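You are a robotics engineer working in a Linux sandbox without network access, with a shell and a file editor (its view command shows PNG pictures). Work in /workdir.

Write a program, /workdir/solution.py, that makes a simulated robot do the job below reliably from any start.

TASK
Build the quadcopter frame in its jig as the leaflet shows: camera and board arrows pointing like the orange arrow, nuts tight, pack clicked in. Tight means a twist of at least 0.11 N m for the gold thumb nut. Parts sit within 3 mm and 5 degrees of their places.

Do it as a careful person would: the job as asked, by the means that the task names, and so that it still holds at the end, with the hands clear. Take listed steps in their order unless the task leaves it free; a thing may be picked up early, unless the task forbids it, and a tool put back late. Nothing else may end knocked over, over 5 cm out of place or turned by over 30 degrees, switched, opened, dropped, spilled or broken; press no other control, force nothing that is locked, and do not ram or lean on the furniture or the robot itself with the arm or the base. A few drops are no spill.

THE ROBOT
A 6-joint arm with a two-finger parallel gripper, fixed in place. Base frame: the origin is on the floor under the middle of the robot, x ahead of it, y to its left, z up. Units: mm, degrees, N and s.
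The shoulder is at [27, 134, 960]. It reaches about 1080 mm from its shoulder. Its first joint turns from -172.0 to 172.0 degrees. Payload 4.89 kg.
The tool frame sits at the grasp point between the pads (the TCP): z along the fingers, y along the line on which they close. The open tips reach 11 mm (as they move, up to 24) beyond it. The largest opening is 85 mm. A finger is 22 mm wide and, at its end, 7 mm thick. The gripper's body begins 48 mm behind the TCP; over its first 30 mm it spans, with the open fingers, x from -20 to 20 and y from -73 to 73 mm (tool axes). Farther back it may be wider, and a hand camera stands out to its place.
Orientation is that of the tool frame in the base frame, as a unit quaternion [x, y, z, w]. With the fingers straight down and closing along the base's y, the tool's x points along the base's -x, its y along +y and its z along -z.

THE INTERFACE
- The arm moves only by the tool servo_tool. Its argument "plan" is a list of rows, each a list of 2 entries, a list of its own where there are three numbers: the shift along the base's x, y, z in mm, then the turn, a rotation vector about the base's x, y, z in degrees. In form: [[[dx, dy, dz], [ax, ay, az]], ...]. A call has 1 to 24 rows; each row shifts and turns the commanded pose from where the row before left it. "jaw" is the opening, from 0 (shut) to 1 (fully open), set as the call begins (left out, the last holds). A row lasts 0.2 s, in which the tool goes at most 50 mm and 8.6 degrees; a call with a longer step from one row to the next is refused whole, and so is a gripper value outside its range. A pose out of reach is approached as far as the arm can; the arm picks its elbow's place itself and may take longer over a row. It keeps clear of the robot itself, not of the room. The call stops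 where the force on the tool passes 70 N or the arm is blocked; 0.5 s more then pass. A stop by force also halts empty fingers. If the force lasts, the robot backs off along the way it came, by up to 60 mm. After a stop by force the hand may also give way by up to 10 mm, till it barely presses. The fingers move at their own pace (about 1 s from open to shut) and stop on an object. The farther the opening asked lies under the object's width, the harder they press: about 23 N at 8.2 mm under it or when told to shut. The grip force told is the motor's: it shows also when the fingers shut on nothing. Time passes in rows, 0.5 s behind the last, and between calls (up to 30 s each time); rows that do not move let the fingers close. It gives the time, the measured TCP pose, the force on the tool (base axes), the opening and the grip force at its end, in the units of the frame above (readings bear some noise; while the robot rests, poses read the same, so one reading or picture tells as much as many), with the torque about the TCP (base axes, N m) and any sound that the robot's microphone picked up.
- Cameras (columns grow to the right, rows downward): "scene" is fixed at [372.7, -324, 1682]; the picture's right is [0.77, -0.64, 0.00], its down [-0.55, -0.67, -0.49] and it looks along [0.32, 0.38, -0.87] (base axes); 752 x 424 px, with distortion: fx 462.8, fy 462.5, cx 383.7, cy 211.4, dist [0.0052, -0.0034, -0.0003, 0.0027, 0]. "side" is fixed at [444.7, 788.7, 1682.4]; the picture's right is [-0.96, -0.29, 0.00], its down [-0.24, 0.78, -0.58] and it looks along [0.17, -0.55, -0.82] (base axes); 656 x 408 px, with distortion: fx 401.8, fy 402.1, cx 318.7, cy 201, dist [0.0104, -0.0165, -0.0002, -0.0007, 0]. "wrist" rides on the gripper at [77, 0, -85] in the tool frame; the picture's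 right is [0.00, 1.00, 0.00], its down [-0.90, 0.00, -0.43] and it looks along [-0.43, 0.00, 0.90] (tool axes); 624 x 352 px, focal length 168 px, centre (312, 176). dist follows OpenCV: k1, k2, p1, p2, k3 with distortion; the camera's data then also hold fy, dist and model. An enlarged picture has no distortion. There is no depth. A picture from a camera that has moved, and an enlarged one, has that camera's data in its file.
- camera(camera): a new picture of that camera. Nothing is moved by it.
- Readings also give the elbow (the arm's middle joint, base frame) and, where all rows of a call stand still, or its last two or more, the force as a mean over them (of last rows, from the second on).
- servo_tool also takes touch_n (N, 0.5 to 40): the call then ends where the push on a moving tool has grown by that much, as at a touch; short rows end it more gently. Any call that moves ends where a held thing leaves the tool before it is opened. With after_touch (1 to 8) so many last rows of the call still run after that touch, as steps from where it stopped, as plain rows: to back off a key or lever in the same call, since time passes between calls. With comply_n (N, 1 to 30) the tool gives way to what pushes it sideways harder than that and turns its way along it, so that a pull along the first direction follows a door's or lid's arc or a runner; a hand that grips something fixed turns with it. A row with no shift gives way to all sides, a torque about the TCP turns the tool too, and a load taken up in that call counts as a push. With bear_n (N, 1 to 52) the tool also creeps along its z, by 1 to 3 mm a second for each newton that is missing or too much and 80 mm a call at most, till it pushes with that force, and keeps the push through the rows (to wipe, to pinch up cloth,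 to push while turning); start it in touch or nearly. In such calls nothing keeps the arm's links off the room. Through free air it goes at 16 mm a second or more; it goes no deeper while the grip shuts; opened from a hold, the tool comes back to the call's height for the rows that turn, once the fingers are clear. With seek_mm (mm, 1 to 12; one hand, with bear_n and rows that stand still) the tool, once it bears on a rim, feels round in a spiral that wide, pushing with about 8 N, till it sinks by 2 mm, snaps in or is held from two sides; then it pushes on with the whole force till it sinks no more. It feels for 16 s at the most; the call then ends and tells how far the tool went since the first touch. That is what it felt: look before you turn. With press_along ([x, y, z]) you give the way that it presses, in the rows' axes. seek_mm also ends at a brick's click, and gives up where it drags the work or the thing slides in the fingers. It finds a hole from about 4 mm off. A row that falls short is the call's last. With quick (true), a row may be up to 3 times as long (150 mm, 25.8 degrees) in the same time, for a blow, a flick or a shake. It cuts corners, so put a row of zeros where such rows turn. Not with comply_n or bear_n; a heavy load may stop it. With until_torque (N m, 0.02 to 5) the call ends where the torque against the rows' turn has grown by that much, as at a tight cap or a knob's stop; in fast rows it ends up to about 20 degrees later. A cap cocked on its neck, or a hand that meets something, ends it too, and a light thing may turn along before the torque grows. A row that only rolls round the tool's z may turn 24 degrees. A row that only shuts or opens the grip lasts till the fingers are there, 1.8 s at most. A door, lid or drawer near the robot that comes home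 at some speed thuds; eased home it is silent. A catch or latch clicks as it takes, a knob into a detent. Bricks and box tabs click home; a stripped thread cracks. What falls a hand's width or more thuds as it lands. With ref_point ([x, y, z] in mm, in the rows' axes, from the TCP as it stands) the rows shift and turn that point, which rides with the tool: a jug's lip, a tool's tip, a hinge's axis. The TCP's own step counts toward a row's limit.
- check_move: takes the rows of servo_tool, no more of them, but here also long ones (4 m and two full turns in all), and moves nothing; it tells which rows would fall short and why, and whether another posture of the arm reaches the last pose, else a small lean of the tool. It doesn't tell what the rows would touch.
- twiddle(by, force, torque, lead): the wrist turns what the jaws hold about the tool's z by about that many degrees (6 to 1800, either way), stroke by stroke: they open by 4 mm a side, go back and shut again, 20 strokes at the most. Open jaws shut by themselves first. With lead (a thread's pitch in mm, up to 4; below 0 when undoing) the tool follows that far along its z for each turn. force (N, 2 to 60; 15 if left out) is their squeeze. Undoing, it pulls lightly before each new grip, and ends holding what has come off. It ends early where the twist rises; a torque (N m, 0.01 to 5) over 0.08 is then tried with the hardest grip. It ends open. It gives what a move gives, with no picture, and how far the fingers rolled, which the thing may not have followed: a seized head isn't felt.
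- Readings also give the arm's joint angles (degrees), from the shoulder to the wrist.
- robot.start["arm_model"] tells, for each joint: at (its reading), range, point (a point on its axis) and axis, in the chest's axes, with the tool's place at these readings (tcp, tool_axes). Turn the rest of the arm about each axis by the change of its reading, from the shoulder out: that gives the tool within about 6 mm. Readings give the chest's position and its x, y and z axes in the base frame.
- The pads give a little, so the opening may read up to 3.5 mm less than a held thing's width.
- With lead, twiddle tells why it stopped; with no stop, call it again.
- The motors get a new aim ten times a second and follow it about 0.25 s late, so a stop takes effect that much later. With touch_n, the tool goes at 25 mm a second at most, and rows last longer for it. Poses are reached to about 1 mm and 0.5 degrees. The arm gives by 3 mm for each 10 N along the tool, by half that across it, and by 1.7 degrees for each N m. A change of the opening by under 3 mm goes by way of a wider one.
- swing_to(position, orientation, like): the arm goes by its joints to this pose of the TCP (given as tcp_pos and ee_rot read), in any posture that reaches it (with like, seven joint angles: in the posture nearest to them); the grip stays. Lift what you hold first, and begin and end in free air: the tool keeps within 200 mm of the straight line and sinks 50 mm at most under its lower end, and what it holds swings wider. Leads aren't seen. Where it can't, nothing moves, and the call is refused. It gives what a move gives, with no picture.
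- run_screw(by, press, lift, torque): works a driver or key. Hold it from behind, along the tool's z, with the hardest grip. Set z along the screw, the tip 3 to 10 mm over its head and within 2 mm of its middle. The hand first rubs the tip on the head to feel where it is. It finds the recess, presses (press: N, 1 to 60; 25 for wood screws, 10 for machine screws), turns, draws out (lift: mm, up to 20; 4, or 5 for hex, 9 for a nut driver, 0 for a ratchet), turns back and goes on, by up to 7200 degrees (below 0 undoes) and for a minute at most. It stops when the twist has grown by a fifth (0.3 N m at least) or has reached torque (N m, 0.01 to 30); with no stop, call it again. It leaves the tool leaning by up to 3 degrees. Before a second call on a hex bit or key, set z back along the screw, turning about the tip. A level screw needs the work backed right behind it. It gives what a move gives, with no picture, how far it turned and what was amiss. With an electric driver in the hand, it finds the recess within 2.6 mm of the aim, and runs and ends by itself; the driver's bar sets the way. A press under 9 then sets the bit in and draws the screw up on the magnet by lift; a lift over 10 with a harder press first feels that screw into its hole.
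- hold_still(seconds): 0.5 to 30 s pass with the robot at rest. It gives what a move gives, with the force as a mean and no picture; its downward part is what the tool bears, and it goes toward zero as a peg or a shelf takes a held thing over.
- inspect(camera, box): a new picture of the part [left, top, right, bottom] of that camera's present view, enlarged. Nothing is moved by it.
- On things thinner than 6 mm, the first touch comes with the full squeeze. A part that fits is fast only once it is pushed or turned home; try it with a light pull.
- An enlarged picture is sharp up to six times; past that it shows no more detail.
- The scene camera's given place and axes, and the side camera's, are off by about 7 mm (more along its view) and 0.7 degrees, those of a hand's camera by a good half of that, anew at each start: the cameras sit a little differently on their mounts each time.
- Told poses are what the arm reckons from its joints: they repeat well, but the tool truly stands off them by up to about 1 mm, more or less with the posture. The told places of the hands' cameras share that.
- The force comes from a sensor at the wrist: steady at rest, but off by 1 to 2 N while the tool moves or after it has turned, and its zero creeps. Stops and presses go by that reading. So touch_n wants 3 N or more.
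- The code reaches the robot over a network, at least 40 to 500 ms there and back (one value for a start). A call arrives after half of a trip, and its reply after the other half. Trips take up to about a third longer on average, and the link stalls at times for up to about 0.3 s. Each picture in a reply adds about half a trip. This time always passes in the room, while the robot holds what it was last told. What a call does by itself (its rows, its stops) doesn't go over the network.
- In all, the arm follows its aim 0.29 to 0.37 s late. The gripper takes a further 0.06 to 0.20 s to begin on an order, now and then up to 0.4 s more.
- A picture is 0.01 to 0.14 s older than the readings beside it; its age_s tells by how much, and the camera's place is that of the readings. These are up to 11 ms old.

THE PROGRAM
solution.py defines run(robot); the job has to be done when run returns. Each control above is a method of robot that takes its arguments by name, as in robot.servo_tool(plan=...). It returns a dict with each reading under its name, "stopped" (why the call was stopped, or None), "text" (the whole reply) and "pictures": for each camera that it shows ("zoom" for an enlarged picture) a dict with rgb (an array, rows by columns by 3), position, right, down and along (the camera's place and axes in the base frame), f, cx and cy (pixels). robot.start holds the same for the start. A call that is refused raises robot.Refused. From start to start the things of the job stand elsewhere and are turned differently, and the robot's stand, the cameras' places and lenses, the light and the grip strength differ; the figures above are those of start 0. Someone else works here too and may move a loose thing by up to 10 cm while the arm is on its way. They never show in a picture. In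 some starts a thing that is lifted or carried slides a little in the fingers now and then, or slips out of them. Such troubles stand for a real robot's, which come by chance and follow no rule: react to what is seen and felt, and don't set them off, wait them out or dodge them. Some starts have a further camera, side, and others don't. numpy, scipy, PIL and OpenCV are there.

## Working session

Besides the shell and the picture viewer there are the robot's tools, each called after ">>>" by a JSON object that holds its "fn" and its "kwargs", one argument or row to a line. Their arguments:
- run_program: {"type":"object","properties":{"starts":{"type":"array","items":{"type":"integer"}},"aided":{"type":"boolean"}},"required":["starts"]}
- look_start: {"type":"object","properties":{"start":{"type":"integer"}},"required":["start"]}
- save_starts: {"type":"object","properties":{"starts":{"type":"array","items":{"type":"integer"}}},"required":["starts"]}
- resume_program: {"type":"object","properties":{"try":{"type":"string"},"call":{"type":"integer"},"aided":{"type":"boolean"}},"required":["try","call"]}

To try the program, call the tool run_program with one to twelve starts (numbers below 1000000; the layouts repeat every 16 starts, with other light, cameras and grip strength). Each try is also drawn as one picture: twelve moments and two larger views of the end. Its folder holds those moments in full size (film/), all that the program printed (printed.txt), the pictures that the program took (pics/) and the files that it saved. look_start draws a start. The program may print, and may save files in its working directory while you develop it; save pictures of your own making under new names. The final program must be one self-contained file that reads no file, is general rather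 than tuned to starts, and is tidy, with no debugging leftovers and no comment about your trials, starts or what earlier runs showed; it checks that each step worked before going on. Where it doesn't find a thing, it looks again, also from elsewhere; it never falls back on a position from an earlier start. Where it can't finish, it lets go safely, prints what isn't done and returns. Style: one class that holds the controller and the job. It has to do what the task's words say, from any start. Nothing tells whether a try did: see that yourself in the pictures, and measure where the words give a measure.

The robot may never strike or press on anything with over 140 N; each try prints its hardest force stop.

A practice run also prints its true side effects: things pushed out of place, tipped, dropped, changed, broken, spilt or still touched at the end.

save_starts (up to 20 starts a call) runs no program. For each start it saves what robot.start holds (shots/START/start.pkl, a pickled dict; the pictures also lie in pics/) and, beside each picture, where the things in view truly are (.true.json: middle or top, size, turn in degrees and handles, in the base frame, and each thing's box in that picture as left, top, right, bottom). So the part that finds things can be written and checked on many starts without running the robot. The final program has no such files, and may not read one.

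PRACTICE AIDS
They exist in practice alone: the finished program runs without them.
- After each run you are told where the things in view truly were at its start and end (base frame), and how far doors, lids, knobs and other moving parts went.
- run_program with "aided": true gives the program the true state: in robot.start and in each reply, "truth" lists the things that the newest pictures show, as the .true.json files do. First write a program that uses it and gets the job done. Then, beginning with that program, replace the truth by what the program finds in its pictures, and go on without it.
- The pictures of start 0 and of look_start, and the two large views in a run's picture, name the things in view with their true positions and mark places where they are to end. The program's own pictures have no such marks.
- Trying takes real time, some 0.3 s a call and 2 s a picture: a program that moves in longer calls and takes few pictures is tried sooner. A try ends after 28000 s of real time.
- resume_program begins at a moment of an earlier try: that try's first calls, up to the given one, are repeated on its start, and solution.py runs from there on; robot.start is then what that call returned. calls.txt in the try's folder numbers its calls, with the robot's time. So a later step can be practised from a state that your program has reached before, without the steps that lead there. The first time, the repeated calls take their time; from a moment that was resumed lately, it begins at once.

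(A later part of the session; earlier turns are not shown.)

```bash
cd /workdir/dev; cat s5_hand.py; sed -n 1,250p s6_class.py
```

```text
# ---------------------------------------------------------------- the arm and its hand

DOWN = np.diag([-1., 1., -1.])
OPEN = 85.2
MOUNT = pose((77, 0, -85), turn((0, -25.44, 0)) @ turn((0, 0, 90)))
SHOULDER = np.array([60., 0., 960.])
FARTHEST = 1090
GIRTH = 66
STEEP, STEEPEST = 47, 60


def tip(width):
    """How far the finger tips reach past the TCP at an opening."""
    return 24.5 - 13 * ((width - 10) / 75) ** 2


def lean_of(T):
    return angle(T[:3, 2], -Z)


def backed(T, by):
    return shifted(T, -by * T[:3, 2])


def posture(T):
    """The arm's first and last joint angles for a tool pose, whether it reaches it, and points along its wrist and forearm."""
    axis = T[:3, 2]
    wrist = T[:3, 3] - 242 * axis
    out = wrist - SHOULDER
    first = heading(out) - math.degrees(math.asin(133 / max(math.hypot(*out[:2]), 134)))
    side = turn(first * Z) @ Y
    link = unit(np.cross(axis, side))
    last = math.degrees(math.atan2(-np.cross(link, T[:3, 0]) @ axis, -link @ T[:3, 0]))
    knee = wrist - 100 * link
    forearm = SHOULDER - knee + 133 * side
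    stretch = np.linalg.norm(forearm)
    return SimpleNamespace(first=first, last=last, stretch=stretch,
                           within=250 < stretch < 806 and abs(last) < 167 and abs(axis @ side) < .87,
                           joints=np.array([wrist + 70 * axis, wrist, wrist - 50 * axis, wrist - 50 * link, knee, knee - 65 * side]
                                           + [knee - 130 * side + k * forearm / stretch for k in (0, 60, 120)]))


def between(A, B, step, turn_step=8.):
    """Tool poses from A to B, A left out. The hand spins the way round that its last joint allows."""
    leans, spins = [], []
    for T in (A, B):
        lean, arm = swing(-Z, T[:3, 2]), posture(T)
        leans.append(turn_of(lean))
        spins.append(arm.first - arm.last + wrap(heading(-lean.T @ T[:3, 0]) - arm.first + arm.last))
    sweep_angle = abs(spins[1] - spins[0]) + np.linalg.norm(leans[1] - leans[0])
    n = max(1, math.ceil(max(apart(A, B)[0] / step, sweep_angle / turn_step) - 1e-6))
    ways = zip(*(np.linspace(*ends, n + 1)[1:] for ends in ((A[:3, 3], B[:3, 3]), leans, spins)))
    return [pose(place, turn(lean) @ turn(spin * Z) @ DOWN) for place, lean, spin in ways]


def hand_boxes(shut, opened):
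    """What the hand sweeps as it comes in and shuts: rows of x from, x to, |y| from, |y| to, front z, margin."""
    end, inner, outer = tip(shut), shut / 2 + 1.5, opened / 2
    return np.array([[-10, 10, inner, outer + 7, end, 1], [-7.5, 7.5, inner, outer + 14, end - 4, 1.5],
                     [-19, 19, inner - 2, outer + 31, end - 33, 3], [-20, 20, 0, 73, -46, 4],
                     [-42, 42, 0, 45, -85, 5], [-58, -35, 0, 20, -76, 5], [40, 97, 0, 18, -64, 5]])


def room(T, boxes, points, floor):
    """How far the hand at pose T may advance along its z before it meets the floor or one of the points."""
    if T[2, 2] > -.3:
        return -99.
    lowest = np.minimum(boxes[:, 0] * T[2, 0], boxes[:, 1] * T[2, 0]) - boxes[:, 3] * abs(T[2, 1]) + boxes[:, 4] * T[2, 2]
    free = (T[2, 3] + lowest.min() - floor) / -T[2, 2]
    x, y, z = ((points - T[:3, 3]) @ T[:3, :3]).T
    near = (abs(x) < 105) & (abs(y) < 80) & (z > -250)
    x, y, z = x[near], abs(y[near]), z[near]
    for x0, x1, y0, y1, front, margin in boxes:
        under = (x > x0 - margin) & (x < x1 + margin) & (y >= y0) & (y < y1 + margin)
        free = min(free, z[under].min(initial=999) - front)
    joints = posture(T).joints
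    high = points[points[:, 2] > joints[:, 2].min() - GIRTH]
    if joints[:, 2].min() < floor + GIRTH or np.linalg.norm(high[:, None] - joints, axis=2).min(initial=999) < GIRTH:
        return -99.
    return free


def hand_solids(width):
    """The parts of the hand that stand in the wrist camera's view, in the tool frame."""
    end, half = tip(width), width / 2
    spans = [((-21, 21), (-75, 75), (-120, -46))]
    for s in (-1, 1):
        spans += [((-11, 11), (s * half, s * (half + 7)), (end - 38, end + .5)),
                  ((-8, 8), (s * (half + 7), s * (half + 14)), (end - 38, end - 4)),
                  ((-20, 20), (s * (half - 2), s * (half + 33)), (-50, end - 35))]
    return np.array([hull(lattice(*span)) for span in spans])


def grips(spots, axes, width, depths, pitches, cost=0., fitting=True, aside=0.):
    """Tool poses, in a part's frame, that hold it across an axis with the finger tips level with a spot, or aside of it.

    depths are the least and the wished reach of the tips past that spot; only a fitting grip builds the part in.
    """
    found = []
    for spot, axis, side, pitch in itertools.product(spots, axes, (1, -1), sorted({wrap(s * p) for p in pitches for s in (1, -1)})):
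        y = side * axis
        z = turn(pitch * y) @ (-X if axis[2] else -Z)
        T = pose(spot, np.c_[np.cross(y, z), y, z]) @ pose((aside, 0, -tip(width)))
        found.append(SimpleNamespace(T=T, width=width, pitch=abs(pitch), least=depths[0], depth=depths[1],
                                     fitting=fitting and abs(pitch) <= 30, cost=cost + abs(spot[0] - spots[0][0]) / 25))
    return found


def all_grips():
    slight, any_pitch, fine = (0, 12, 24, 40, 55), range(0, 181, 15), np.arange(0, 181, 7.5)
    level = [turn(a * Z) @ X for a in range(0, 180, 15)]

    def edgewise(z, axes, width):
        """Grips with the corners of the fingers, for flat things that lie far out, hemmed in or upside down."""
        pitches = [p for lean in (0, 18, 26, 34, 42, 46, 52) for p in (lean, 180 - lean)]
        return ([g for aside in (-10, 10) for g in grips([(0, 0, z)], axes, width, (0, 3), pitches, 3, False, aside)]
                + grips([(0, 0, z)], axes, width, (0, 3), (168, 180), 1, False))

    plate = grips([(x, 0, 1.5) for x in (0, -10, 10, -20, 20)], [Y], 56, (.3, 5), slight, .5) + edgewise(1.5, [Y], 56)
    flat_board = (grips([(0, 0, 4)], [X, Y], 40, (1, 3.5), slight) + edgewise(4, [X, Y], 40)
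                  + grips([(0, 0, 4)], level[3::6], 53, (.5, 3.5), (0, 12, 168, 180), 2.5, False)
                  + [g for x, y in STUDS for z, pitch in ((6.2, 0), (1.8, 180)) for aside in (-6, 0, 6)
                     for g in grips([(x, y, z)], level[::2], 7.6, (0, 1.2), [pitch], 4, False, aside)])
    mount = (grips([(0, 0, 21)], [Y], 52.2, (-2, 8), any_pitch)
             + grips([(0, y, z) for y in (-23, 23) for z in (17, 25)], [X], 10.2, (0, 8), fine, 2, False)
             + grips([(0, y, 16.7) for y in (-21, 21)], [Z], 32.5, (0, 6), any_pitch, 2, False))
    nut = grips([(0, 0, 5.5)], level, 16, (-1.5, 4.3), any_pitch)
    for grip in nut:
        grip.fitting = grip.pitch == 0
    for aside in (-7, 0, 7):
        nut += grips([(0, 0, 5.5)], [Y], 16, (-1.5, 4.3), fine, .6, False, aside)
        nut += grips([(0, 0, 5.5)], [Z], 11, (-3, 4.3), any_pitch, 3, False, aside)
        nut += grips([(0, 0, 5.5)], level * bool(aside), 16, (-1.5, 4.3), (0, 15, 30, 150, 165, 180), .8, False, aside)
    return {"bottom": plate + [g for s in (-15.25, 15.25) for spot, axis in (((s, 0, 20), Y), ((0, s, 20), X))
                               for g in grips([spot], [axis], 33.5, (0, 9), any_pitch, 1.2)]
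            + [g for x in (0, -40, 40) for y in (-22, 22) for g in grips([(x, y, 1.5)], [Z], 3, (0, 4), any_pitch, 3, False)],
            "clip": plate + grips([(0, 0, 10)], [X], 78.8, (0, 6), slight, 1)
            + [g for x in (-28, 28) for g in grips([(x, 0, 8)], [Y], 40.6, (0, 4), slight, 1.6)],
            "blue": flat_board, "green": flat_board, "purple": flat_board, "camera": mount, "aerial": mount, "nut": nut,
            "clamp": grips([(0, 0, 1.5)], [Y], 54, (.3, 4), slight) + grips([(0, 0, 1.5)], [X], 64, (.3, 4), slight, .3)
            + edgewise(1.5, [Y], 54) + edgewise(1.5, [X], 64),
            "arm": grips([(x, 0, 2.5) for x in (44, 37, 52, 60)], [Y], 15.6, (.3, 2.5), slight)
            + grips([(110, 0, 15)], level, 28.6, (-1, 6), fine, 1, False)
            + grips([(55, 0, 2.5)], [Z], 5, (0, 5), any_pitch, 2, False),
            "pack": grips([(0, 0, 18)], [Y], 34, (0, 9), any_pitch) + grips([(0, 0, 15)], [X], 72, (-4, 6), any_pitch, 1, False)
            + grips([(x, 0, 15) for x in (0, -20, 20)], [Z], 30, (-4, 6), any_pitch, 1, False)
            + [g for x in (-20, 20) for g in grips([(x, 0, 17)], [Y], 34, (0, 9), any_pitch, 1.2, False)]}

# ---------------------------------------------------------------- the job

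FIXTURES = ("leaflet", "board tray"), ("arm tray", "plate tray")
BOARDS = "blue", "green", "purple"
TWINS = {"bottom": "clip", "clip": "bottom"}
SNUG, FIRM, PITCH = .14, .19, .7
PARTS = {"bottom": 1, "clip": 1, "clamp": 1, "blue": 1, "green": 1, "purple": 1, "camera": 1, "aerial": 1,
         "pack": 1, "arm": 4, "nut": 4}

# The leaflet's steps: the part, its seat on the bottom plate, and how far over that it first meets its guides.
STEPS = ([("bottom", pose(), 5.5)]
         + [("arm", pose((0, 0, 3), (0, 0, a)), 33) for a in (45, 135, -135, -45)]
         + [("clamp", pose((0, 0, 8)), 28), ("blue", pose((0, 0, 11)), 25), ("green", pose((0, 0, 19)), 17),
            ("purple", pose((0, 0, 27)), 9), ("aerial", pose((-70, 0, 3)), 43), ("camera", pose((70, 0, 3)), 43),
            ("clip", pose((0, 0, 36)), 10)]
         + [("nut", pose((x, y, 39)), 7) for x, y in np.array(POSTS)[[0, 2, 1, 3]]]
         + [("pack", pose((0, 0, 39)), 11)])


class FrameBuilder:
    """Finds the parts with the wrist camera and builds them into the jig, one by one."""

    def __init__(self, robot):
        self.robot = robot
        self.forms, self.grips = all_shapes(), all_grips()
        self.reading = robot.start
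        self.aim = self.tool()
        self.mount = MOUNT
        self.things, self.balked = [], []
        self.jig = self.frame = self.held = None
        self.floor = 740.
        self.done = 0
        self.heard = ""

    # ------------------------------------------------------------ moving

    def call(self, name, **arguments):
        reply = getattr(self.robot, name)(**arguments)
        if "tcp_pos" in reply:
            self.reading = reply
        self.heard += "".join(line for line in reply["text"].splitlines() if line.startswith("heard"))
        return reply

    def tool(self):
        return pose(self.reading["tcp_pos"], Rotation.from_quat(self.reading["ee_rot"]).as_matrix())

    def follow(self, path, width=None, rest=1, **options):
        """Lead the tool through some poses, a row each; tells whether it got to the end unhindered."""
        path = list(path) or [self.aim]
        path += [path[-1]] * rest
        if width is not None:
            options["jaw"] = float(np.clip(width / OPEN, 0, 1))
        for first in range(0, len(path), 24):
            part = path[first:first + 24]
            plan = [[(B[:3, 3] - A[:3, 3]).tolist(), turn_of(B @ inv(A)).tolist()] for A, B in zip([self.aim] + part, part)]
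            reply = self.call("servo_tool", plan=plan, **options)
            if reply["stopped"]:
                line = [T for A, B in zip([self.aim] + part, part) for T in between(A, B, .25)] if "row's line" in reply["text"] else []
                self.aim = min(line or [self.tool()], key=lambda T: np.linalg.norm(T[:3, 3] - self.reading["tcp_pos"]))
                return False
            self.aim = part[-1]
        if np.greater(apart(self.aim, self.tool()), (3, 2)).any() and np.linalg.norm(self.reading["contact_force"]) < 3:
            self.aim = self.tool()
        return True

    def move(self, target, step=45., **options):
        return self.follow(between(self.aim, target, step), **options)

    def set_jaws(self, width):
        self.follow([], width, rest=0)

    def skins(self, without=()):
        """Surface points of all that is known on the table."""
        kept = [t for t in self.things if t is not self.held and all(t is not w for w in without)]
        return np.vstack([np.zeros((0, 3))] + [carry(t.T, t.form.skin) for t in kept])

    def solids(self, without, near):
        """The solids of the things around a place, as they may hide another."""
        kept = [t for t in self.things if t is not without and t is not self.held
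                and np.linalg.norm(carry(t.T, t.form.middle) - near) < t.form.reach + 70]
        return np.vstack([np.zeros((0, FACES, 4))] + [moved_solids(t.T, t.form.solids) for t in kept])

    def load(self):
        """The outermost points of the fingers and of what they hold, in the tool frame."""
        width = self.reading["gripper_width"]
        points = np.r_[lattice((-11, 11), (-width / 2 - 12, width / 2 + 12), (24,)), lattice((-20, 20), (-75, 75), (-20,)),
                       lattice((-58, 97), (0,), (-64,))]
        return np.r_[points, carry(self.held.in_hand, self.held.form.skin[::9])] if self.held else points

    def route(self, target):
        """A way to a tool pose: up, over all that lies between, clear of the leaflet, and down."""
        points, load = self.skins(), self.load()
        low = points[points[:, 2] < self.floor + 100]
        tall = np.vstack([np.zeros((0, 3))] + [carry(t.T, t.form.skin) for t in self.things if t.kind == "leaflet"])
        pulled = [shifted(T, -self.jig[:3, 1] * max(0, carry(inv(self.jig), T[:3, 3])[1] + 40)) for T in (self.aim, target)]
        for vias in ([], pulled[:1], pulled[1:], pulled):
            stops = [self.aim] + vias + [target]
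            level = [self.aim] + [T for A, B in zip(stops, stops[1:]) for T in between(A, B, 30)]
            cruise = -np.inf
            for T in level:
                for own, margin in ((carry(T, load), 12), (posture(T).joints - 55 * Z, GIRTH)):
                    under = low[((low[:, :2] > own[:, :2].min(0) - margin) & (low[:, :2] < own[:, :2].max(0) + margin)).all(1)]
                    cruise = max(cruise, under[:, 2].max(initial=self.floor + 38) + 14 + T[2, 3] - own[:, 2].min())
            raised = [shifted(T, max(0, cruise - T[2, 3]) * Z) for T in stops]
            stops = [self.aim] + raised + [target]
            legs = [between(A, B, 45 if k else 30) for k, (A, B) in enumerate(zip(stops, stops[1:])) if max(apart(A, B)) > .01]
            over = [T for A, B in zip(raised, raised[1:]) for T in between(A, B, 30)][:-1]
            if all(posture(T).stretch < 812 and room(T, hand_boxes(0, OPEN), tall, -np.inf) > 5
                   and np.linalg.norm(carry(T, load)[:, None] - tall[::3], axis=2).min(initial=99) > 8 for T in over):
                break
        return [T for leg in legs for T in leg + leg[-1:]]

    def travel(self, target, width=None):
        """Go to a tool pose through free air."""
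        for _ in range(2):
            if self.follow(self.route(target), width):
                return True
            if self.held and not self.holding():
                return False
            self.move(shifted(self.aim, 35 * Z), 15)
        raise RuntimeError("the arm's way is blocked")

    # ------------------------------------------------------------ looking

    def picture(self, points, pad=8.):
        """An enlarged wrist picture that holds some points, with pad mm around them."""
        whole = make_view(np.zeros((352, 624, 0)), self.aim @ self.mount, 168.2, 312, 176)
        pixels = project(whole, points)
        pad *= whole.f / np.linalg.norm(points.mean(0) - whole.camera[:3, 3])
        low, high = pixels.min(0) - pad, pixels.max(0) + pad
        half = np.clip(((high - low) / whole.size).max(), 1 / 6, .99) * whole.size / 2
        middle = np.clip((low + high) / 2, half + .1, whole.size - half - .1)
        p = self.call("inspect", camera="wrist", box=[*map(float, middle - half), *map(float, middle + half)])["pictures"]["zoom"]
        axes = Rotation.from_matrix(np.c_[p["right"], p["down"], p["along"]]).as_matrix()
        tool = pose(p["position"], axes) @ inv(MOUNT)
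        hand = moved_solids(tool, hand_solids(self.reading["gripper_width"]))
        view = make_view(p["rgb"], tool @ self.mount, p["f"], p["cx"], p["cy"], hand)
        view.tool = tool
        if np.linalg.norm(self.reading["contact_force"]) < 2.5:
            self.aim = nudged(self.aim, .2 * np.r_[tool[:3, 3] - self.aim[:3, 3], turn_of(tool @ inv(self.aim))], self.aim[:3, 3])
        return view

    def view_of(self, point, yaw, slant, height, lean, half):
        """A picture of the table around a point, from a height over it and at a slant; the tool leans towards it."""
        for more in range(0, 31, 6):
            R = turn(yaw * Z) @ turn(-(lean + more) * Y) @ DOWN
            eye = point + turn(yaw * Z) @ (-height * math.tan(math.radians(slant + more)), 0, height)
            target = pose(eye - R @ MOUNT[:3, 3], R)
            if posture(target).within:
                break
        else:
            return []
        if self.things:
            self.travel(target)
        elif not self.move(target):
            raise RuntimeError("the arm's way is blocked")
        return [self.picture(point[None], half)]

    def find_jig(self):
        """Find the jig by its shape; its y is taken to point away from the robot."""
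        self.move(pose(self.aim[:3, 3] * (1, 1, 0) + 1120 * Z, self.aim[:3, :3]), width=OPEN)
        form, views = self.forms["jig"], []
        for places in (((560, 250), (560, -100)), ((680, -400), (680, 75), (680, 550))):
            for x, y in places:
                views += self.view_of(np.array([x + 170., y, self.floor]), 0, 27, 450, 15, 190)
            for floor in self.floor + np.array([0, -20, 20, -40, 40]):
                found = search(sweep(views, (400, -700), (1150, 800), floor), form, views, 8)[0]
                if found.merit > .33:
                    away = found.T[:3, 1] @ (found.T[:3, 3] - SHOULDER) > 0
                    self.jig = found.T @ pose(rot=(0, 0, 0 if away else 180))
                    return
        raise RuntimeError("the jig is not in sight")

    def calibrate(self, views):
        """Fit the jig's pose and the camera's true seat on the hand together."""
        form, error = self.forms["jig"], np.zeros(6)
        stiffness = np.diag(1 / np.array([30.] * 6 + [5.] * 3 + [1.] * 3) ** 2)
        for span in (8, 8, 6, 4, 2.5, 1.5, 1, .7, .7):
            found = []
            for view in views:
                view.camera = view.tool @ self.mount
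                m = measure(view, form, self.jig, span)
                if m:
                    g, R = m.J[:, :3], view.camera[:3, :3]
                    m.J = np.c_[m.J, -g @ R, -np.radians(np.cross(m.points - view.camera[:3, 3], g)) @ R]
                    found.append(m)
            m = joined(found)
            step, _ = settle(m, m.J, span * np.array([.5, .5, .4, .33, .27, .22]), stiffness, np.r_[np.zeros(6), -error])
            self.jig, error = nudged(self.jig, step[:6], carry(self.jig, form.middle)), error + step[6:]
            self.mount = MOUNT @ pose(error[:3], error[3:])
        self.floor = self.jig[2, 3] - 6

    def circle_jig(self):
        """Pictures of the jig from all round."""
        stands = (0, 20, 0), (120, 20, 0), (90, 35, 25), (0, 35, 25), (-90, 0, -20), (-120, 20, 0)
        return [v for yaw, slant, lean in stands for v in self.view_of(self.jig[:3, 3] + 5 * Z, yaw, slant, 200, lean, 100)]

    def survey(self, spots=None, height=310):
        """Overlapping pictures round some spots, given in the jig's frame, or else of the whole work area."""
        if spots is None:
            spots = [(side * x, y) for y, side in ((-170, 1), (170, -1), (0, 1)) for x in range(-450, 451, 225)]
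        views = []
        for x, y in spots:
            slant = max(0, math.degrees(math.atan2(y + 40, height)))
            views += self.view_of(carry(self.jig, (x, y, 0)), heading(self.jig[:3, 1]), slant, height, max(0, slant - 10), 141)
        return views

    def add(self, kind, T, loose=True):
        thing = SimpleNamespace(kind=kind, form=self.forms[kind], T=T, loose=loose, sure=True, parked=False, trust=1.,
                                grip=None, gripped=None, in_hand=None)
        self.things.append(thing)
        return thing

    def forget(self, thing):
        self.things = [t for t in self.things if t is not thing]

    def crowded(self, form, T, without=None):
        """Whether a thing at pose T would be inside a known part."""
        points = carry(T, form.skin[::3])
        for other in self.things:
            if other is not without and other.kind in PARTS and other is not self.held:
                mine, theirs = carry(T, form.middle), carry(other.T, other.form.middle)
                gaps = np.linalg.norm(points[:, None] - carry(other.T, other.form.skin[::2]), axis=2).min(1) \
                    if np.linalg.norm(mine - theirs) < form.reach + other.form.reach else np.array([99])
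                if (gaps < 5).mean() > .4:
                    return True
        return False

    def grids(self, views, centre, reach, raised):
        """Grids of evidence round a place: one on the table and, if raised, two more for what may lie on the frame."""
        low, high, middle = centre - reach, centre + reach, self.jig[:3, 3]
        boxes = [(low, high, 0)] + [(np.maximum(low, middle - 200), np.minimum(high, middle + 200), z) for z in (22, 44) if raised]
        return [sweep(views, a, b, self.floor + z) for a, b, z in boxes if (b - a)[:2].min() > 40]

    def recognise(self, views, kinds, toppled):
        """Look for as many things of some kinds as are missing, and note them."""
        grids = self.grids(views, self.jig[:3, 3], abs(self.jig[:3, :3]) @ (620, 320, 0), self.done > 0 and kinds[0] in PARTS)
        fits = [(found, kind) for kind in kinds if self.missing(kind) for grid in grids
                for found in search(grid, self.forms[kind], views, 8 + 4 * PARTS.get(kind, 1), None, toppled and kind in PARTS)]
        for found, kind in sorted(fits, key=lambda pair: -pair[0].merit):
            form, centre = self.forms[kind], carry(found.T, self.forms[kind].middle)
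            if not self.missing(kind) or found.merit < .2:
                continue
            if kind not in PARTS:
                T = found.T @ pose(rot=180 * (kind != "leaflet" and found.T[:3, 0] @ self.jig[:3, 0] < 0) * Z)
                self.add(kind, shifted(T, (self.floor + 6 * (kind != "leaflet") - T[2, 3]) * Z), False)
            elif np.linalg.norm((centre - SHOULDER)[:2]) < FARTHEST and not self.crowded(form, found.T):
                self.add(kind, found.T).sure = found.merit > .6
            else:
                continue
```

```bash
cd /workdir/dev; sed -n 251,600p s6_class.py
```

```text
            claim(views, form, found.T, kind == "leaflet")

    def missing(self, kind):
        return sum(t.kind == kind for t in self.things) < PARTS.get(kind, 1)

    def take_stock(self, views, toppled=True):
        """Note all the things that some pictures show and that aren't known yet."""
        for view in views:
            view.camera = view.tool @ self.mount
        for thing in self.things:
            claim(views, thing.form, thing.T, thing.kind == "leaflet")
        for attempt in range(4):
            for kinds in (*FIXTURES, list(PARTS)[:-2], list(PARTS)[-2:]):
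                if any(map(self.missing, kinds)):
                    self.recognise(views, kinds, toppled or attempt > 0)
            doubtful = [t for t in self.things if not t.sure]
            if all([self.examine(t, self.aim) for t in sorted(doubtful, key=lambda t: -t.T[:3, 3] @ self.jig[:3, 0])]):
                break

    def get_bearings(self):
        self.find_jig()
        wide = self.survey()
        close = self.circle_jig()
        self.calibrate(wide[-3:-2] + close)
        self.add("jig", self.jig, False)
        self.frame = self.jig @ pose(9.7 * Z)
        self.take_stock(wide + close[::3], False)

    def vantages(self, point, like):
        """Two free tool poses from which the camera sees a point from different sides, turned nearly like a pose."""
        points, boxes, options = self.skins(), hand_boxes(0, OPEN), []
        outward = unit((point - SHOULDER) * (1, 1, 0))
        turns = [turn(lean * np.cross(outward, Z)) @ turn(yaw * Z) @ DOWN for lean in (0, 15, 30, 42) for yaw in range(0, 360, 30)]
        for R in [like[:3, :3]] + turns:
            T = pose(point, R)
            options.append((len(between(like, pose(like[:3, 3], R), 99)) + lean_of(T) / 10 * (R is not like[:3, :3]), len(options), T))
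        for _, _, T in sorted(options):
            for back in (62, 85, 115):
                shifts = (0, 0), (-65, 45), (-65, -45), (-30, 65), (-30, -65), (-77, 0), (10, 70), (10, -70)
                free = [V for V in (T @ pose((x, y, -back)) for x, y in shifts)
                        if posture(V).within and room(V, boxes, points, self.floor) > 10]
                if len(free) > 1 and apart(free[0], backed(T, back))[0] < 1:
                    return free[1], free[0]
        return ()

    def rest_pose(self, thing, T, views):
        """Of the poses in which a thing looks alike, the one with its arrow or countersinks right, or else its top up."""
        form = thing.form
        if thing.kind == "nut" and abs(T[2, 2]) > .975:
            level = nudged(T, np.r_[0, 0, 0, turn_of(swing(T[:3, 2], T[2, 2] * Z))], carry(T, form.middle))
            T = fit(form, level, views, 1.5, (3, 3, 3, .1, .1, .1)).T
        over = nudged(T, np.r_[0, 0, 0, 180 * T[:3, 0]], carry(T, form.middle))
        if thing.kind in BOARDS:
            others = self.solids(thing, carry(T, form.middle))
            fits = [fit(form, side @ pose(rot=a * Z), views, 2.5, form.slack, others) for side in (T, over) for a in (0, 90, 180, 270)]
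            T = max(fits, key=lambda f: f.score + .025 * f.T[2, 2]).T
        elif form.underside:
            vote = sunk(form, T, views) - sunk(form, over, views)
            self.note("vote", vote, T[2, 2])
            T = over if vote + thing.trust * np.sign(T[:3, 2] @ thing.T[:3, 2]) < 0 else T
        elif thing.kind in ("clamp", "pack", "camera") and T[2, 2] < -.5:
            T = over
        return T @ pose(rot=heading(T[2, :2]) * Z) if thing.kind == "nut" else T

    def best_fit(self, thing, views, half):
        """The best fit of a thing in some close pictures: near where it was, or else within half mm of that."""
        form, centre = thing.form, carry(thing.T, thing.form.middle)
        others = self.solids(thing, centre)

        def refined(T):
            found = fit(form, T, views, 5, form.slack, others)
            found = max(found, fit(form, found.T, views, 2.5, form.slack, others), key=lambda f: f.score)
            stands_out = max(1. if how.tint in ("dark", "copper") else tinted(form, how, found.T, views) for how in form.ways)
            found.merit = found.score * min(1, stands_out / .7) * min(1, found.seen / form.reach / 4) \
                * (carry(found.T, form.skin)[:, 2].min() > self.floor - 3) * (not self.crowded(form, found.T, thing))
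            found.rank = found.merit * np.mean([in_sight(view, form, found.T) for view in views])
            return found

        best = refined(thing.T)
        if best.merit < .6 or thing.kind == "nut":
            grids = self.grids(views, centre, half + form.reach, self.done > 0 and self.on_jig(thing))
            starts = [f.T for grid in grids for f in search(grid, form, views, 8, others, best.merit < .45)[:4]]
            if thing.kind == "nut":
                middle = carry(max(map(refined, starts), key=lambda f: f.rank).T, form.middle)
                starts += [pose(middle - R @ form.middle, R) for a in (0, 35, 90) for b in range(0, 360 if a else 1, 30 if a > 40 else 60)
                           for R in [turn(b * Z) @ turn(a * X)]]
            best = max([best, *map(refined, starts)], key=lambda f: f.rank)
        return best

    def mixed_up(self, thing, found, views):
        """The two frame plates share their outline. Tells whether one was taken for the other, and puts that right."""
        if thing.kind not in TWINS or self.done:
            return False
        if fit(self.forms[TWINS[thing.kind]], found.T, views, 2.5).score < max(found.score, .5):
            return False
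        thing.T = found.T
        for plate in [t for t in self.things if t.kind in TWINS]:
            plate.kind = TWINS[plate.kind]
            plate.form, plate.sure = self.forms[plate.kind], False
        return True

    def examine(self, thing, like):
        """Measure a loose thing from close by; it is forgotten if it isn't there."""
        for _ in range(3):
            centre, views = carry(thing.T, thing.form.middle), []
            for T in self.vantages(centre, like):
                self.travel(T, OPEN)
                views.append(self.picture(carry(thing.T, thing.form.skin), 14))
            found = self.best_fit(thing, views, 25) if views else None
            if found and self.mixed_up(thing, found, views):
                return False
            if not found or found.merit < .38:
                break
            thing.T, thing.sure = self.rest_pose(thing, found.T, views), True
            if np.linalg.norm(carry(thing.T, thing.form.middle) - centre) < 14:
                return True
        self.forget(thing)
        return False

    def locate(self, thing, like):
        """Measure a loose thing; where it has gone, look for it round about."""
        if self.examine(thing, like):
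            return True
        x, y, _ = carry(inv(self.jig) @ thing.T, thing.form.middle)
        self.take_stock(self.survey([(x + dx, np.clip(y + dy, -190, 170)) for dx, dy in corners(80, 45)]))
        return False

    def see_held(self):
        """Measure how the held thing lies in the fingers; gives the picture, or None if the thing isn't there."""
        thing = self.held
        view = self.picture(carry(self.aim @ thing.in_hand, thing.form.skin), 5)
        T, axes = view.tool @ thing.gripped, view.tool[:3, :3]
        others = self.solids(thing, carry(T, thing.form.middle))
        found = fit(thing.form, T, [view], 3, (1.5, 1, .6, 1.5, 2, 2), others, axes=axes)
        if found.score < .5:
            starts = [view.tool @ pose((x, 0, z), (0, a, 0)) @ thing.gripped for x, z, a in lattice((-5, 0, 5), (-3, 0, 4), (-12, 0, 12))]
            slid = max((fit(thing.form, T, [view], 5, (5, 1, 4, 3, 12, 3), others, axes=axes) for T in starts), key=lambda f: f.score)
            if slid.score > 1.15 * found.score:
                found, thing.gripped = slid, inv(view.tool) @ slid.T
        if found.score < .33:
            return None
        thing.in_hand = inv(view.tool) @ found.T
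        return view

    # ------------------------------------------------------------ gripping

    def surroundings(self, thing, T):
        """The floor and the points that the hand must avoid round a thing at pose T, the thing's own among them."""
        own, points = carry(T, thing.form.skin), self.skins([thing])
        lowest, centre = own[:, 2].min(), carry(T, thing.form.middle)
        points = points[np.linalg.norm(points - centre, axis=1) < np.where(points[:, 2] > self.floor + 25, 450, 170)]
        points[abs(points[:, 2] - lowest) < 1.3, 2] = lowest
        return np.r_[points, own], lowest if abs(lowest - self.floor) < 2.5 else self.floor

    def reach_into(self, grip, T, around, gap):
        """How far past its spot a grip can reach on a thing at pose T; None if that isn't enough."""
        tool = T @ grip.T
        if not posture(tool).within or not posture(backed(tool, 25)).within:
            return None
        depth = min(grip.depth, room(tool, hand_boxes(grip.width, min(OPEN, grip.width + 2 * gap)), *around) - .3)
        return depth if depth >= grip.least else None

    def pick_options(self, thing, fitting, steepest=STEEP):
        """The grips that can take a thing where it lies, the cheapest first; one that failed twice there is left out."""
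        around, options = self.surroundings(thing, thing.T), []
        for grip in self.grips[thing.kind]:
            tool = thing.T @ grip.T
            if fitting and not grip.fitting or lean_of(tool) >= steepest:
                continue
            failures = sum(np.linalg.norm(tool[:3, 3] - T[:3, 3]) < 7 and abs(tool[:3, 1] @ T[:3, 1]) > .92 for T in self.balked)
            for gap, price in ((7, 0), (4, .4), (2.5, 1)) * (failures < 2):
                depth = self.reach_into(grip, thing.T, around, gap)
                if depth is not None:
                    cost = (grip.cost + price + 1.5 * failures + (lean_of(tool) / 35) ** 2
                            + 2 * (grip.depth - depth) / (grip.depth - grip.least))
                    options.append(SimpleNamespace(grip=grip, depth=depth, gap=gap, cost=cost))
        return sorted(options, key=lambda option: option.cost)

    def plan_fitting(self, thing, seat):
        """The best grip that both takes a thing where it lies and sets it on its seat."""
        period, best = 30 if thing.kind == "nut" else thing.form.period, None
        seats = [seat @ pose(rot=a * Z) for a in range(0, 360, period)]
        arounds = [self.surroundings(thing, T) for T in seats]
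        for option in self.pick_options(thing, True):
            if best and option.cost > best.cost:
                break
            grip = option.grip
            for T, around in zip(seats, arounds):
                depth = self.reach_into(grip, T, around, 3)
                if depth is None:
                    continue
                last = posture(T @ grip.T).last
                cost = (option.cost + grip.pitch / 8 + 2 * max(0, option.depth - depth) / (grip.depth - grip.least)
                        + abs(last - posture(thing.T @ grip.T).last) / 900 + abs(last) / 900
                        + 1.5 * (thing.kind == "arm" and grip.T[0, 0] > 0))
                if not best or cost < best.cost:
                    best = SimpleNamespace(grip=grip, depth=min(depth, option.depth), gap=option.gap, cost=cost, goal=T)
        return best

    def free_places(self, thing, R):
        """Poses in which a thing, turned by R and then about the vertical, lies by itself on the bare table."""
        taken = np.ones((260, 620), np.uint8)
        taken[:8], taken[-25:], taken[:, :20], taken[:, -20:] = 0, 0, 0, 0
        origin = np.array([-620, -262])
        for other in self.things:
            if other is not thing:
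                outline = (carry(inv(self.jig) @ other.T, other.form.skin)[:, :2] - origin) / 2
                cv2.fillConvexPoly(taken, cv2.convexHull(outline.astype(np.int32)), 0)
        clearance = 2 * cv2.distanceTransform(taken, cv2.DIST_L2, 3)
        spots, here, places = lattice(range(-560, 561, 16), range(-230, 130, 12)), carry(thing.T, thing.form.middle), []
        for yaw in range(0, 360, 30):
            T = pose(rot=self.jig[:3, :3] @ turn(yaw * Z) @ R)
            own = carry(T, thing.form.skin - thing.form.middle)
            cells = ((spots[:, None] + (own[::6] @ self.jig[:3, :2]) - origin) / 2).astype(int).clip(0, (619, 259))
            gaps = clearance[cells[..., 1], cells[..., 0]].min(1)
            centres = carry(self.jig, at_height(spots, 0)) * (1, 1, 0) + (self.floor - own[:, 2].min()) * Z
            costs = (np.linalg.norm(centres - here, axis=1) / 400 - np.minimum(gaps, 36) / 12
                     + np.maximum(np.linalg.norm((centres - SHOULDER)[:, :2], axis=1) - 800, 0) / 20)
            for k in [k for k in np.argsort(costs) if gaps[k] > 10][:12:3]:
                places.append((costs[k], shifted(T, centres[k] - T[:3, :3] @ thing.form.middle)))
        return [T for _, T in sorted(places, key=lambda pair: pair[0])]

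    def attitudes(self, thing):
        """How a thing might be set down, the most helpful first: its turn, and how far the hand may lean for that.

        From a slanting turn it topples the rest of the way.
        """
        form = thing.form
        up, upright = thing.T[2, :3], turn(33 * Y) @ Z if thing.kind == "aerial" else Z
        others = sorted((rest for rest in form.rests if angle(rest, up) > 35 < angle(rest, upright)),
                        key=lambda rest: angle(rest, upright) + angle(rest, up) / 4)
        better = [upright] + [rest for rest in others if angle(rest, upright) < angle(up, upright) - 20]
        worse = [rest for rest in others if angle(up, upright) > 60 and angle(rest, upright) < 120]
        slight, far = (0, 12, 22, 32), (45, 58, 68, 78)
        for rests, slants in ((better, slight), (better, far), ([up] * (not thing.parked) + worse + [up], slight)):
            for rest, slant in itertools.product(rests, slants):
                for towards in (up, Y, -Y, X, -X) if slants is far else (up,):
                    start, beyond = (turn(unit(np.cross(rest, towards)) * a) @ rest for a in (slant, slant + 5))
                    if slants is slight and slant <= angle(rest, up):
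                        yield swing(start, Z), STEEP
                    elif slant < angle(rest, up) and angle(form.ends[(form.ups @ beyond).argmax()], rest) < 15:
                        yield swing(start, Z), STEEPEST

    def plan_parking(self, thing, steepest=STEEP):
        """A grip and a free place for setting a thing down within easy reach, and the right way up if possible."""
        options = self.pick_options(thing, False, steepest)
        for R, lean in self.attitudes(thing):
            usable = [o for o in options if angle(R @ o.grip.T[:3, 2], -Z) < max(lean, lean_of(thing.T @ o.grip.T) + 5)]
            places, best = self.free_places(thing, R)[:32] if usable else [], None
            arounds = [self.surroundings(thing, T) for T in places]
            for option in usable:
                grip = option.grip
                cost = option.cost + (angle(R @ grip.T[:3, 2], -Z) / 35) ** 2
                if best and cost > best.cost:
                    continue
                for rank, (T, around) in enumerate(zip(places, arounds)):
                    depth = self.reach_into(grip, shifted(T, Z), around, 4)
                    if depth is not None:
                        cost += rank / 20 + 2 * max(0, option.depth - depth) / (grip.depth - grip.least)
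                        if not best or cost < best.cost:
                            best = SimpleNamespace(grip=grip, depth=min(depth, option.depth), gap=option.gap, cost=cost, goal=T)
                        break
            if best:
                return best
        return self.plan_parking(thing, STEEPEST) if steepest < STEEPEST else None

    def slipped(self):
        """Whether the held thing has left the fingers."""
        return self.reading["gripper_width"] < self.held.grip.width - 5.5 or "left the tool" in self.reading["text"]

    def holding(self):
        """Whether the fingers still stand as far apart as the held thing is wide."""
        return not self.slipped() and self.reading["gripper_width"] < self.held.grip.width + 3.5

    def pick(self, thing, plan):
        """Grip a thing and lift it off."""
        grip = plan.grip
        tool = backed(thing.T @ grip.T, -plan.depth - .8 * (plan.depth < 2))
        width = min(OPEN, grip.width + 2 * plan.gap)
        top = ((tool[:3, 3] - carry(thing.T, thing.form.skin)) @ tool[:3, 2]).max() + tip(width)
        start = backed(tool, min(top, 45) + 10)
        if np.less(apart(self.aim, start), (45, 8)).all():
            self.move(start, width=width, rest=3)
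        else:
            self.travel(start, width)
        self.set_jaws(width)
        self.balked.append(thing.T @ grip.T)
        path = between(start, backed(tool, 5), 5)
        if not self.follow(path + between(path[-1], tool, 1.7), rest=2, touch_n=7) and apart(self.aim, tool)[0] > 2.5:
            self.move(start, 15)
            return False
        self.set_jaws(max(0, grip.width - 14))
        thing.grip, self.held = grip, thing
        thing.gripped = thing.in_hand = inv(self.aim) @ thing.T
        if self.holding():
            self.move(shifted(self.aim, 14 * Z), 5, touch_n=12)
            if self.holding() and self.see_held():
                self.balked.pop()
                return True
            self.move(shifted(self.aim, (tool[2, 3] + 1 - self.aim[2, 3]) * Z), 3, touch_n=4)
        self.let_go(width)
        return False

    def let_go(self, width=None):
        """Open the fingers a little and draw them out; what has slipped from them is taken to lie below."""
        thing, slipped = self.held, self.slipped()
        thing.T, self.held = self.aim @ thing.in_hand, None
        if slipped:
            thing.T, thing.trust = shifted(thing.T, (self.floor + 3 - carry(thing.T, thing.form.skin)[:, 2].min()) * Z), 1.
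        else:
            self.set_jaws(width or thing.grip.width + 6)
        self.follow(between(self.aim, backed(self.aim, 8), 4) + between(backed(self.aim, 8), backed(self.aim, 36), 20))

    def set_down(self, goal):
        """Carry the held thing to a free place and leave it there."""
        thing = self.held
        tool = goal @ inv(thing.in_hand)
        if self.holding() and self.travel(shifted(tool, 12 * Z)) and self.holding():
            self.follow(between(self.aim, shifted(tool, 4 * Z), 4) + between(shifted(tool, 4 * Z), shifted(tool, -.5 * Z), 1.2), touch_n=3.5)
        self.let_go(min(OPEN, thing.grip.width + 8))
        thing.parked = True

    def put_aside(self):
        """Leave the held thing, turned as it is, on the nearest free place."""
        thing = self.held
        thing.T = self.aim @ thing.in_hand
        places = self.free_places(thing, thing.T[:3, :3]) if self.holding() else []
        boxes = hand_boxes(thing.grip.width, min(OPEN, thing.grip.width + 8))
        for T in places:
            tool = shifted(T @ inv(thing.in_hand), 2 * Z)
            if posture(tool).within and room(tool, boxes, self.skins(), self.floor - 4) > 0:
                return self.set_down(T)
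        self.let_go()
```

```bash
cd /workdir/dev; cat s7_job.py; cat tail_final.py; cat tail_dev.py
```

```text
    # ------------------------------------------------------------ clearing the way

    def loose_ones(self, kind):
        """The parts of a kind that are still to be built in; the table is searched anew if none is known."""
        for attempt in range(4):
            found = [t for t in self.things if t.kind == kind and t.loose]
            if found:
                return found
            self.take_stock(self.circle_jig() if attempt == 1 else self.survey(height=310 - 20 * attempt))
        raise RuntimeError(f"no {kind} is to be found")

    def look_at(self, thing):
        """Measure a thing from where it would be gripped."""
        options = self.pick_options(thing, True) or self.pick_options(thing, False, STEEPEST)
        return self.locate(thing, thing.T @ options[0].grip.T if options else self.aim)

    def park(self, thing):
        """Move a thing to a free place on the table; where it can't be gripped, move a neighbour out of the way."""
        plan = self.plan_parking(thing)
        if not plan:
            own = carry(thing.T, thing.form.skin[::5])
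            gaps = [(np.linalg.norm(own[:, None] - carry(t.T, t.form.skin[::5]), axis=2).min(), t)
                    for t in self.things if t.loose and t is not thing]
            movable = (t for gap, t in sorted(gaps, key=lambda pair: pair[0]) if gap < 45 and self.plan_parking(t))
            thing = next(movable, None)
            plan = thing and self.look_at(thing) and self.plan_parking(thing)
        if plan and self.pick(thing, plan):
            self.set_down(plan.goal)

    def on_jig(self, thing):
        return (abs(carry(inv(self.jig) @ thing.T, thing.form.skin)[:, :2]) < (104, 96)).all(1).any()

    def clear_jig(self, but=None):
        """Take all the loose parts but those of one kind off the jig, the uppermost first."""
        for _ in range(16):
            others = [t for t in self.things if t.loose and t.kind != but and self.on_jig(t)]
            if not others:
                return
            thing = max(others, key=lambda t: carry(t.T, t.form.skin)[:, 2].min())
            if self.look_at(thing) and self.on_jig(thing):
                self.park(thing)
        raise RuntimeError("the jig could not be cleared")

    # ------------------------------------------------------------ building

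    def line_up(self, target):
        """Bring the held thing to a pose by sight; tells whether it is still in the fingers."""
        for rounds_left in (2, 1, 0):
            view = self.holding() and self.see_held()
            if not view:
                return False
            have, skin = view.tool @ self.held.in_hand, self.held.form.skin
            if self.held.kind == "nut":
                target = pose(target[:3, 3], swing(have[:3, 2], target[:3, 2]) @ have[:3, :3])
            self.note("line up", inv(target) @ have)
            if abs(carry(target, skin) - carry(have, skin))[:, :2].max() < (.7 if rounds_left == 1 else .5) or not rounds_left:
                return True
            end = target @ inv(have) @ self.aim
            if angle(end[:3, 2], self.aim[:3, 2]) > 9:
                return False
            self.follow(between(self.aim, shifted(end, 4 * Z), 5) + between(shifted(end, 4 * Z), end, 2), rest=2)

    def height_over(self, goal):
        """How far the held thing stands over its seat."""
        thing = self.held
        return (carry(self.tool() @ thing.in_hand, thing.form.middle) - carry(goal, thing.form.middle))[2]

    def bear(self, force, **options):
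        """Press the held thing down for a moment."""
        self.follow([], rest=7, bear_n=force, press_along=[0, 0, -1], **options)
        self.aim = self.tool()

    def insert(self, goal, entry):
        """Lower the held thing over its guides; tells whether it is on them. If not, it is lifted clear again.

        What is already threaded on is only pushed further: pulled back, it could jam and lift the frame.
        """
        thing = self.held
        hover = shifted(goal, (entry + 2.5) * Z)
        home = {"nut": 5.7, "bottom": 1.6}.get(thing.kind, 2.2)
        threaded = home if thing.kind in ("nut", "bottom", "pack") else entry - 3.5
        if not self.travel(hover @ inv(thing.in_hand)):
            return False
        for attempt, (x, y) in enumerate(((0, 0), (0, 0), (.9, 0), (-.9, 0), (0, .8), (0, -.8))):
            if not self.line_up(shifted(hover, self.aim[:3, :3] @ (x, y, 0))):
                return False
            top, self.heard = self.aim, ""
            self.follow(between(top, shifted(top, -(entry + 5.5) * Z), 2), touch_n=5 + attempt / 2)
            self.note("inserted", self.height_over(goal))
            if self.holding() and home < self.height_over(goal) < (np.inf if attempt % 2 else threaded):
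                self.bear(8, seek_mm=2)
                self.note("sought", self.height_over(goal))
            if not self.holding():
                return False
            if thing.kind == "nut" and self.height_over(goal) < 1:
                self.note("inverted nut")
                thing.gripped = thing.in_hand = thing.in_hand @ pose(11 * Z, 180 * X)
                thing.trust = 99.
                self.move(top, 4)
                return False
            if self.height_over(goal) < threaded and (thing.kind != "pack" or self.click_in()):
                return True
            self.move(shifted(self.aim, (top[2, 3] - self.aim[2, 3]) * Z), 4, rest=2)
        return False

    def click_in(self):
        """Press the pack down till its clips are heard to take."""
        for force in (12, 19):
            if not self.heard:
                self.bear(force)
        self.note("click in", self.heard)
        return "snap" in self.heard or "click" in self.heard

    def tighten(self):
        """Spin the held nut down till the twist shows that it is snug, and nip it up; tells whether that worked."""
        turns = (self.call("twiddle", by=1800, force=15, torque=SNUG, lead=PITCH) for _ in range(6))
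        snug = any("rose to the torque" in reply["text"] for reply in turns)
        if snug:
            self.call("twiddle", by=45, force=15, torque=FIRM, lead=PITCH)
        self.aim, self.held = self.tool(), None
        self.move(shifted(self.aim, 35 * Z), 8)
        return snug

    def sits(self, thing, T, goal):
        """Whether a thing at pose T is on its seat."""
        form, off = thing.form, inv(goal) @ T
        spin = 0 if thing.kind == "nut" else abs(wrap(heading(off[:3, 0]) * 360 / form.period)) * form.period / 360
        return np.linalg.norm(carry(off, form.middle) - form.middle) < 2.3 and max(spin, angle(off[:3, 2], Z) - 2 * (thing.kind == "nut")) < 3.5

    def measure_frame(self, plate, others):
        """Whether the bottom plate lies flat in the jig; if so, note its pose, with x along the orange arrow."""
        views, goal = self.circle_jig(), plate.T
        found = fit(plate.form, goal, views, 2.5, (1, 1, 1, .3, .3, 1), others)
        self.note("frame", found, inv(goal) @ found.T)
        if found.score < .4 or found.T[2, 3] - goal[2, 3] > 1.1 or angle(found.T[:3, 2], goal[:3, 2]) > .7:
            return False
        ways = [found.T @ pose(rot=a * Z) for a in (0, 180)]
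        plate.T = self.frame = max(ways, key=lambda T: np.mean(samples(views, "orange", carry(T, ORANGE_ARROW - 9.7 * Z))))
        return True

    def in_place(self, thing, goal):
        """Whether pictures show a thing on its seat. If not, the thing is noted where they show it."""
        thing.T, others = goal, self.solids(thing, carry(goal, thing.form.middle))
        if thing.kind == "bottom":
            return self.measure_frame(thing, others)
        found = fit(thing.form, goal, [self.picture(carry(goal, thing.form.skin), 8)], 3, (2, 2, 3, 3, 3, 2), others)
        self.note("in place", found, inv(goal) @ found.T)
        if found.score > .38 and self.sits(thing, found.T, goal) or self.examine(thing, self.aim) and self.sits(thing, thing.T, goal):
            thing.T = goal
            return True
        return False

    def fit_part(self, kind, seat, entry):
        """Fetch a part and put it in its place."""
        for _ in range(14):
            self.clear_jig(kind)
            goal = self.frame @ seat
            plans = [(self.plan_fitting(t, goal), t) for t in self.loose_ones(kind)]
            plan, thing = min(plans, key=lambda pair: (pair[0].cost if pair[0] else 50) - 99 * self.on_jig(pair[1]))
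            if not (self.locate(thing, thing.T @ plan.grip.T) if plan else self.look_at(thing)):
                continue
            if kind not in ("bottom", "nut", "pack") and self.sits(thing, thing.T, goal):
                thing.T, thing.loose = goal, False
                return
            plan = self.plan_fitting(thing, goal)
            if plan is None:
                self.park(thing)
                continue
            if not self.pick(thing, plan):
                continue
            if not self.insert(plan.goal, entry):
                self.put_aside()
                continue
            if kind != "nut":
                self.move(shifted(self.aim, 1.2 * (kind == "pack") * Z), rest=0)
                self.let_go()
            elif not self.tighten():
                thing.T = plan.goal
                continue
            if self.in_place(thing, plan.goal) or kind in ("nut", "pack"):
                thing.loose = False
                return
        raise RuntimeError(f"the {kind} could not be fitted")

    def build(self):
        self.get_bearings()
        if any(map(self.missing, PARTS)):
            self.clear_jig()
            self.take_stock(self.circle_jig())
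        self.checkpoint()
        for kind, seat, entry in STEPS[self.done:]:
            self.fit_part(kind, seat, entry)
            self.done += 1
            self.checkpoint()

    def work(self):
        """Do the job as far as it goes, and end with the hand empty and clear of the work."""
        try:
            self.build()
            print("The frame is built.")
        except (RuntimeError, ValueError, self.robot.Refused) as trouble:
            self.note(traceback.format_exc())
            print(f"Stopped, as {trouble}. Not fitted:", ", ".join(kind for kind, _, _ in STEPS[self.done:]))
            if self.held:
                self.put_aside()
        self.move(shifted(self.aim, max(0, self.floor + 200 - self.aim[2, 3]) * Z), 30)

    def note(self, *a):
        pass

    def checkpoint(self):
        pass


def run(robot):
    FrameBuilder(robot).work()


# ======== development harness (not part of the final file)
import os, pickle, time, json, traceback, functools
np.set_printoptions(suppress=True, linewidth=200, precision=2)
STATE = ("aim", "mount", "things", "jig", "frame", "held", "floor", "done")
CFG = __CFG__


def fmt(a):
    if isinstance(a, np.ndarray) and a.shape == (4, 4):
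        return f"[{a[:3, 3].round(2)} {turn_of(a).round(1)}]"
    if isinstance(a, SimpleNamespace):
        if hasattr(a, "kind"):
            return f"<{a.kind} {carry(a.T, a.form.middle).round(1)} yaw {heading(a.T[:3, 0]):.0f} tilt {angle(a.T[:3, 2], Z):.0f}>"
        if hasattr(a, "grip"):
            return f"<plan w{a.grip.width} at{a.grip.T[:3, 3].round(0)} pitch{a.grip.pitch} d{a.depth:.1f} gap{a.gap} c{a.cost:.1f}>"
        if hasattr(a, "score"):
            return f"<fit {a.score:.2f} m{getattr(a, 'merit', 0):.2f} seen{a.seen:.0f} {fmt(a.T)}>"
        return "<..>"
    if isinstance(a, float):
        return f"{a:.2f}"
    if isinstance(a, (list, tuple)):
        return "(" + ",".join(fmt(x) for x in a[:5]) + ")"
    return str(a)


class Dev(FrameBuilder):
    n = 0
    level = 0
    pics = 0

    def note(self, *a):
        open("log.txt", "a").write(f"{self.n:4d} {self.reading['time_s']:6.1f} " + "  " * self.level + " ".join(fmt(x) for x in a) + "\n")

    def call(self, name, **k):
        r = super().call(name, **k)
        self.n += 1
        if name != "inspect":
            extra = {a: b for a, b in k.items() if a not in ("plan", "jaw")}
            lines = [l for l in r["text"].split("\n") if not l.startswith(("time_s", "tcp_pos", "ee_rot", "contact_force", "wrist_torque", "gripper_", "joint", "elbow", "chest"))]
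            if r.get("stopped") or extra.keys() - {"touch_n"} or np.linalg.norm(r["contact_force"]) > 12 or "sound" in r["text"] or "heard" in r["text"]:
                self.note("*", name, extra, "z%.2f" % r["tcp_pos"][2], "F", np.array(r["contact_force"]), "M", np.array(r["wrist_torque"]), "w", r["gripper_width"], "|", " / ".join(lines).replace("the force on the tool changed by as much as was asked; the commanded pose now lies on the row's line, as far along as the tool got", "TOUCH")[:400])
        return r

    def picture(self, *a, **k):
        v = super().picture(*a, **k)
        v.n = self.n
        pickle.dump(dict(rgb=cv2.imencode(".png", v.rgb)[1], tool=v.tool, camera=v.camera, f=v.f, c=v.c, width=self.reading["gripper_width"],
                         held=self.held and (self.held.kind, self.held.in_hand), things=[(t.kind, t.T) for t in self.things if t is not self.held]),
                    open(f"v{self.n:04d}.pkl", "wb"))
        return v

    def recognise(self, views, kinds, toppled):
        n = len(self.things)
        super().recognise(views, kinds, toppled)
        self.note("recognised", *[fmt(t) + "?" * (not t.sure) for t in self.things[n:]])

    nuts = 0
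    rng = None
    tested = -1

    def insert(self, goal, entry):
        if self.rng is None:
            self.rng = np.random.default_rng(int(self.robot.start["pictures"]["scene"]["rgb"].sum()))
        if CFG.get("drops") and self.tested < self.done:
            self.tested = self.done
            if self.rng.random() < float(CFG["drops"]):
                path = self.route(shifted(goal, (entry + 2.5) * Z) @ inv(self.held.in_hand))
                k = int(self.rng.integers(2, max(3, len(path) - 4)))
                self.follow(path[:k], rest=0)
                self.follow(path[k:k + 3], min(OPEN, self.held.grip.width + 14), rest=0)
                self.set_jaws(0)
                self.note("FORCED", self.held.kind, k, len(path), carry(inv(self.jig) @ self.aim @ self.held.in_hand, self.held.form.middle).round())
                return False
        return super().insert(goal, entry)

    def tighten(self):
        self.nuts += 1
        special = CFG.get("torques") and self.nuts == 1
        if self.nuts <= int(CFG.get("tight", 9)) or special:
            self.skipped = False
            if special:
                for _ in range(5):
                    if "rose to" in self.call("twiddle", by=1800, force=15, torque=.11, lead=.7)["text"]: break
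                for tq in (.11, .14, .18, .22, .27, .33, .4):
                    self.call("twiddle", by=150, force=15, torque=tq, lead=.7)
                self.let_go()
                return True
            return super().tighten()
        self.let_go()
        self.skipped = True
        return True

    def in_place(self, thing, goal):
        if thing.kind == "nut" and getattr(self, "skipped", False):
            r = super().in_place(thing, shifted(goal, 3 * Z))
            return r
        return super().in_place(thing, goal)

    def checkpoint(self):
        state = {k: v for k, v in vars(self).items() if k not in ("robot", "forms", "grips", "reading")}
        forms = [t.form for t in self.things]
        for t in self.things:
            t.form = None
        pickle.dump(state, open(f"state{self.n}.pkl", "wb"))
        for t, f in zip(self.things, forms):
            t.form = f
        self.note("CHECKPOINT", self.n, "done", self.done, "cpu %.0f" % time.process_time())
        if self.done >= CFG.get("stop", 99):
            raise RuntimeError("dev stop")


def traced(name):
    f = getattr(Dev, name)

    @functools.wraps(f)
    def g(self, *a, **k):
        before = [fmt(x) for x in a]
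        self.level += 1
        try:
            r = f(self, *a, **k)
        finally:
            self.level -= 1
        self.note(name, *before, "->", r, *([a[0]] if name == "examine" else []), *([self.held.in_hand] if name == "see_held" and self.held else []))
        return r
    setattr(Dev, name, g)


for _n in ("examine", "best_fit", "pick", "plan_parking", "see_held", "insert", "park", "fit_part", "set_down", "put_aside", "tighten", "loose_ones", *CFG.get("trace", ())):
    if hasattr(FrameBuilder, _n):
        traced(_n)


def run(robot):
    b = Dev(robot)
    if robot.start["time_s"] > 1:
        vars(b).update(pickle.loads(bytes.fromhex(CFG["state"])))
        b.level = 0
        for t in b.things:
            t.form = b.forms[t.kind]
    try:
        if CFG.get("exp"):
            exec(CFG["exp"], globals(), {"b": b, "self": b})
        else:
            b.work() if hasattr(b, "work") else b.build()
    except Exception:
        print(traceback.format_exc()[-120:])
        b.note(traceback.format_exc())
    print("done", b.done, "calls", b.n, "time", b.reading["time_s"], "cpu", time.process_time())
```

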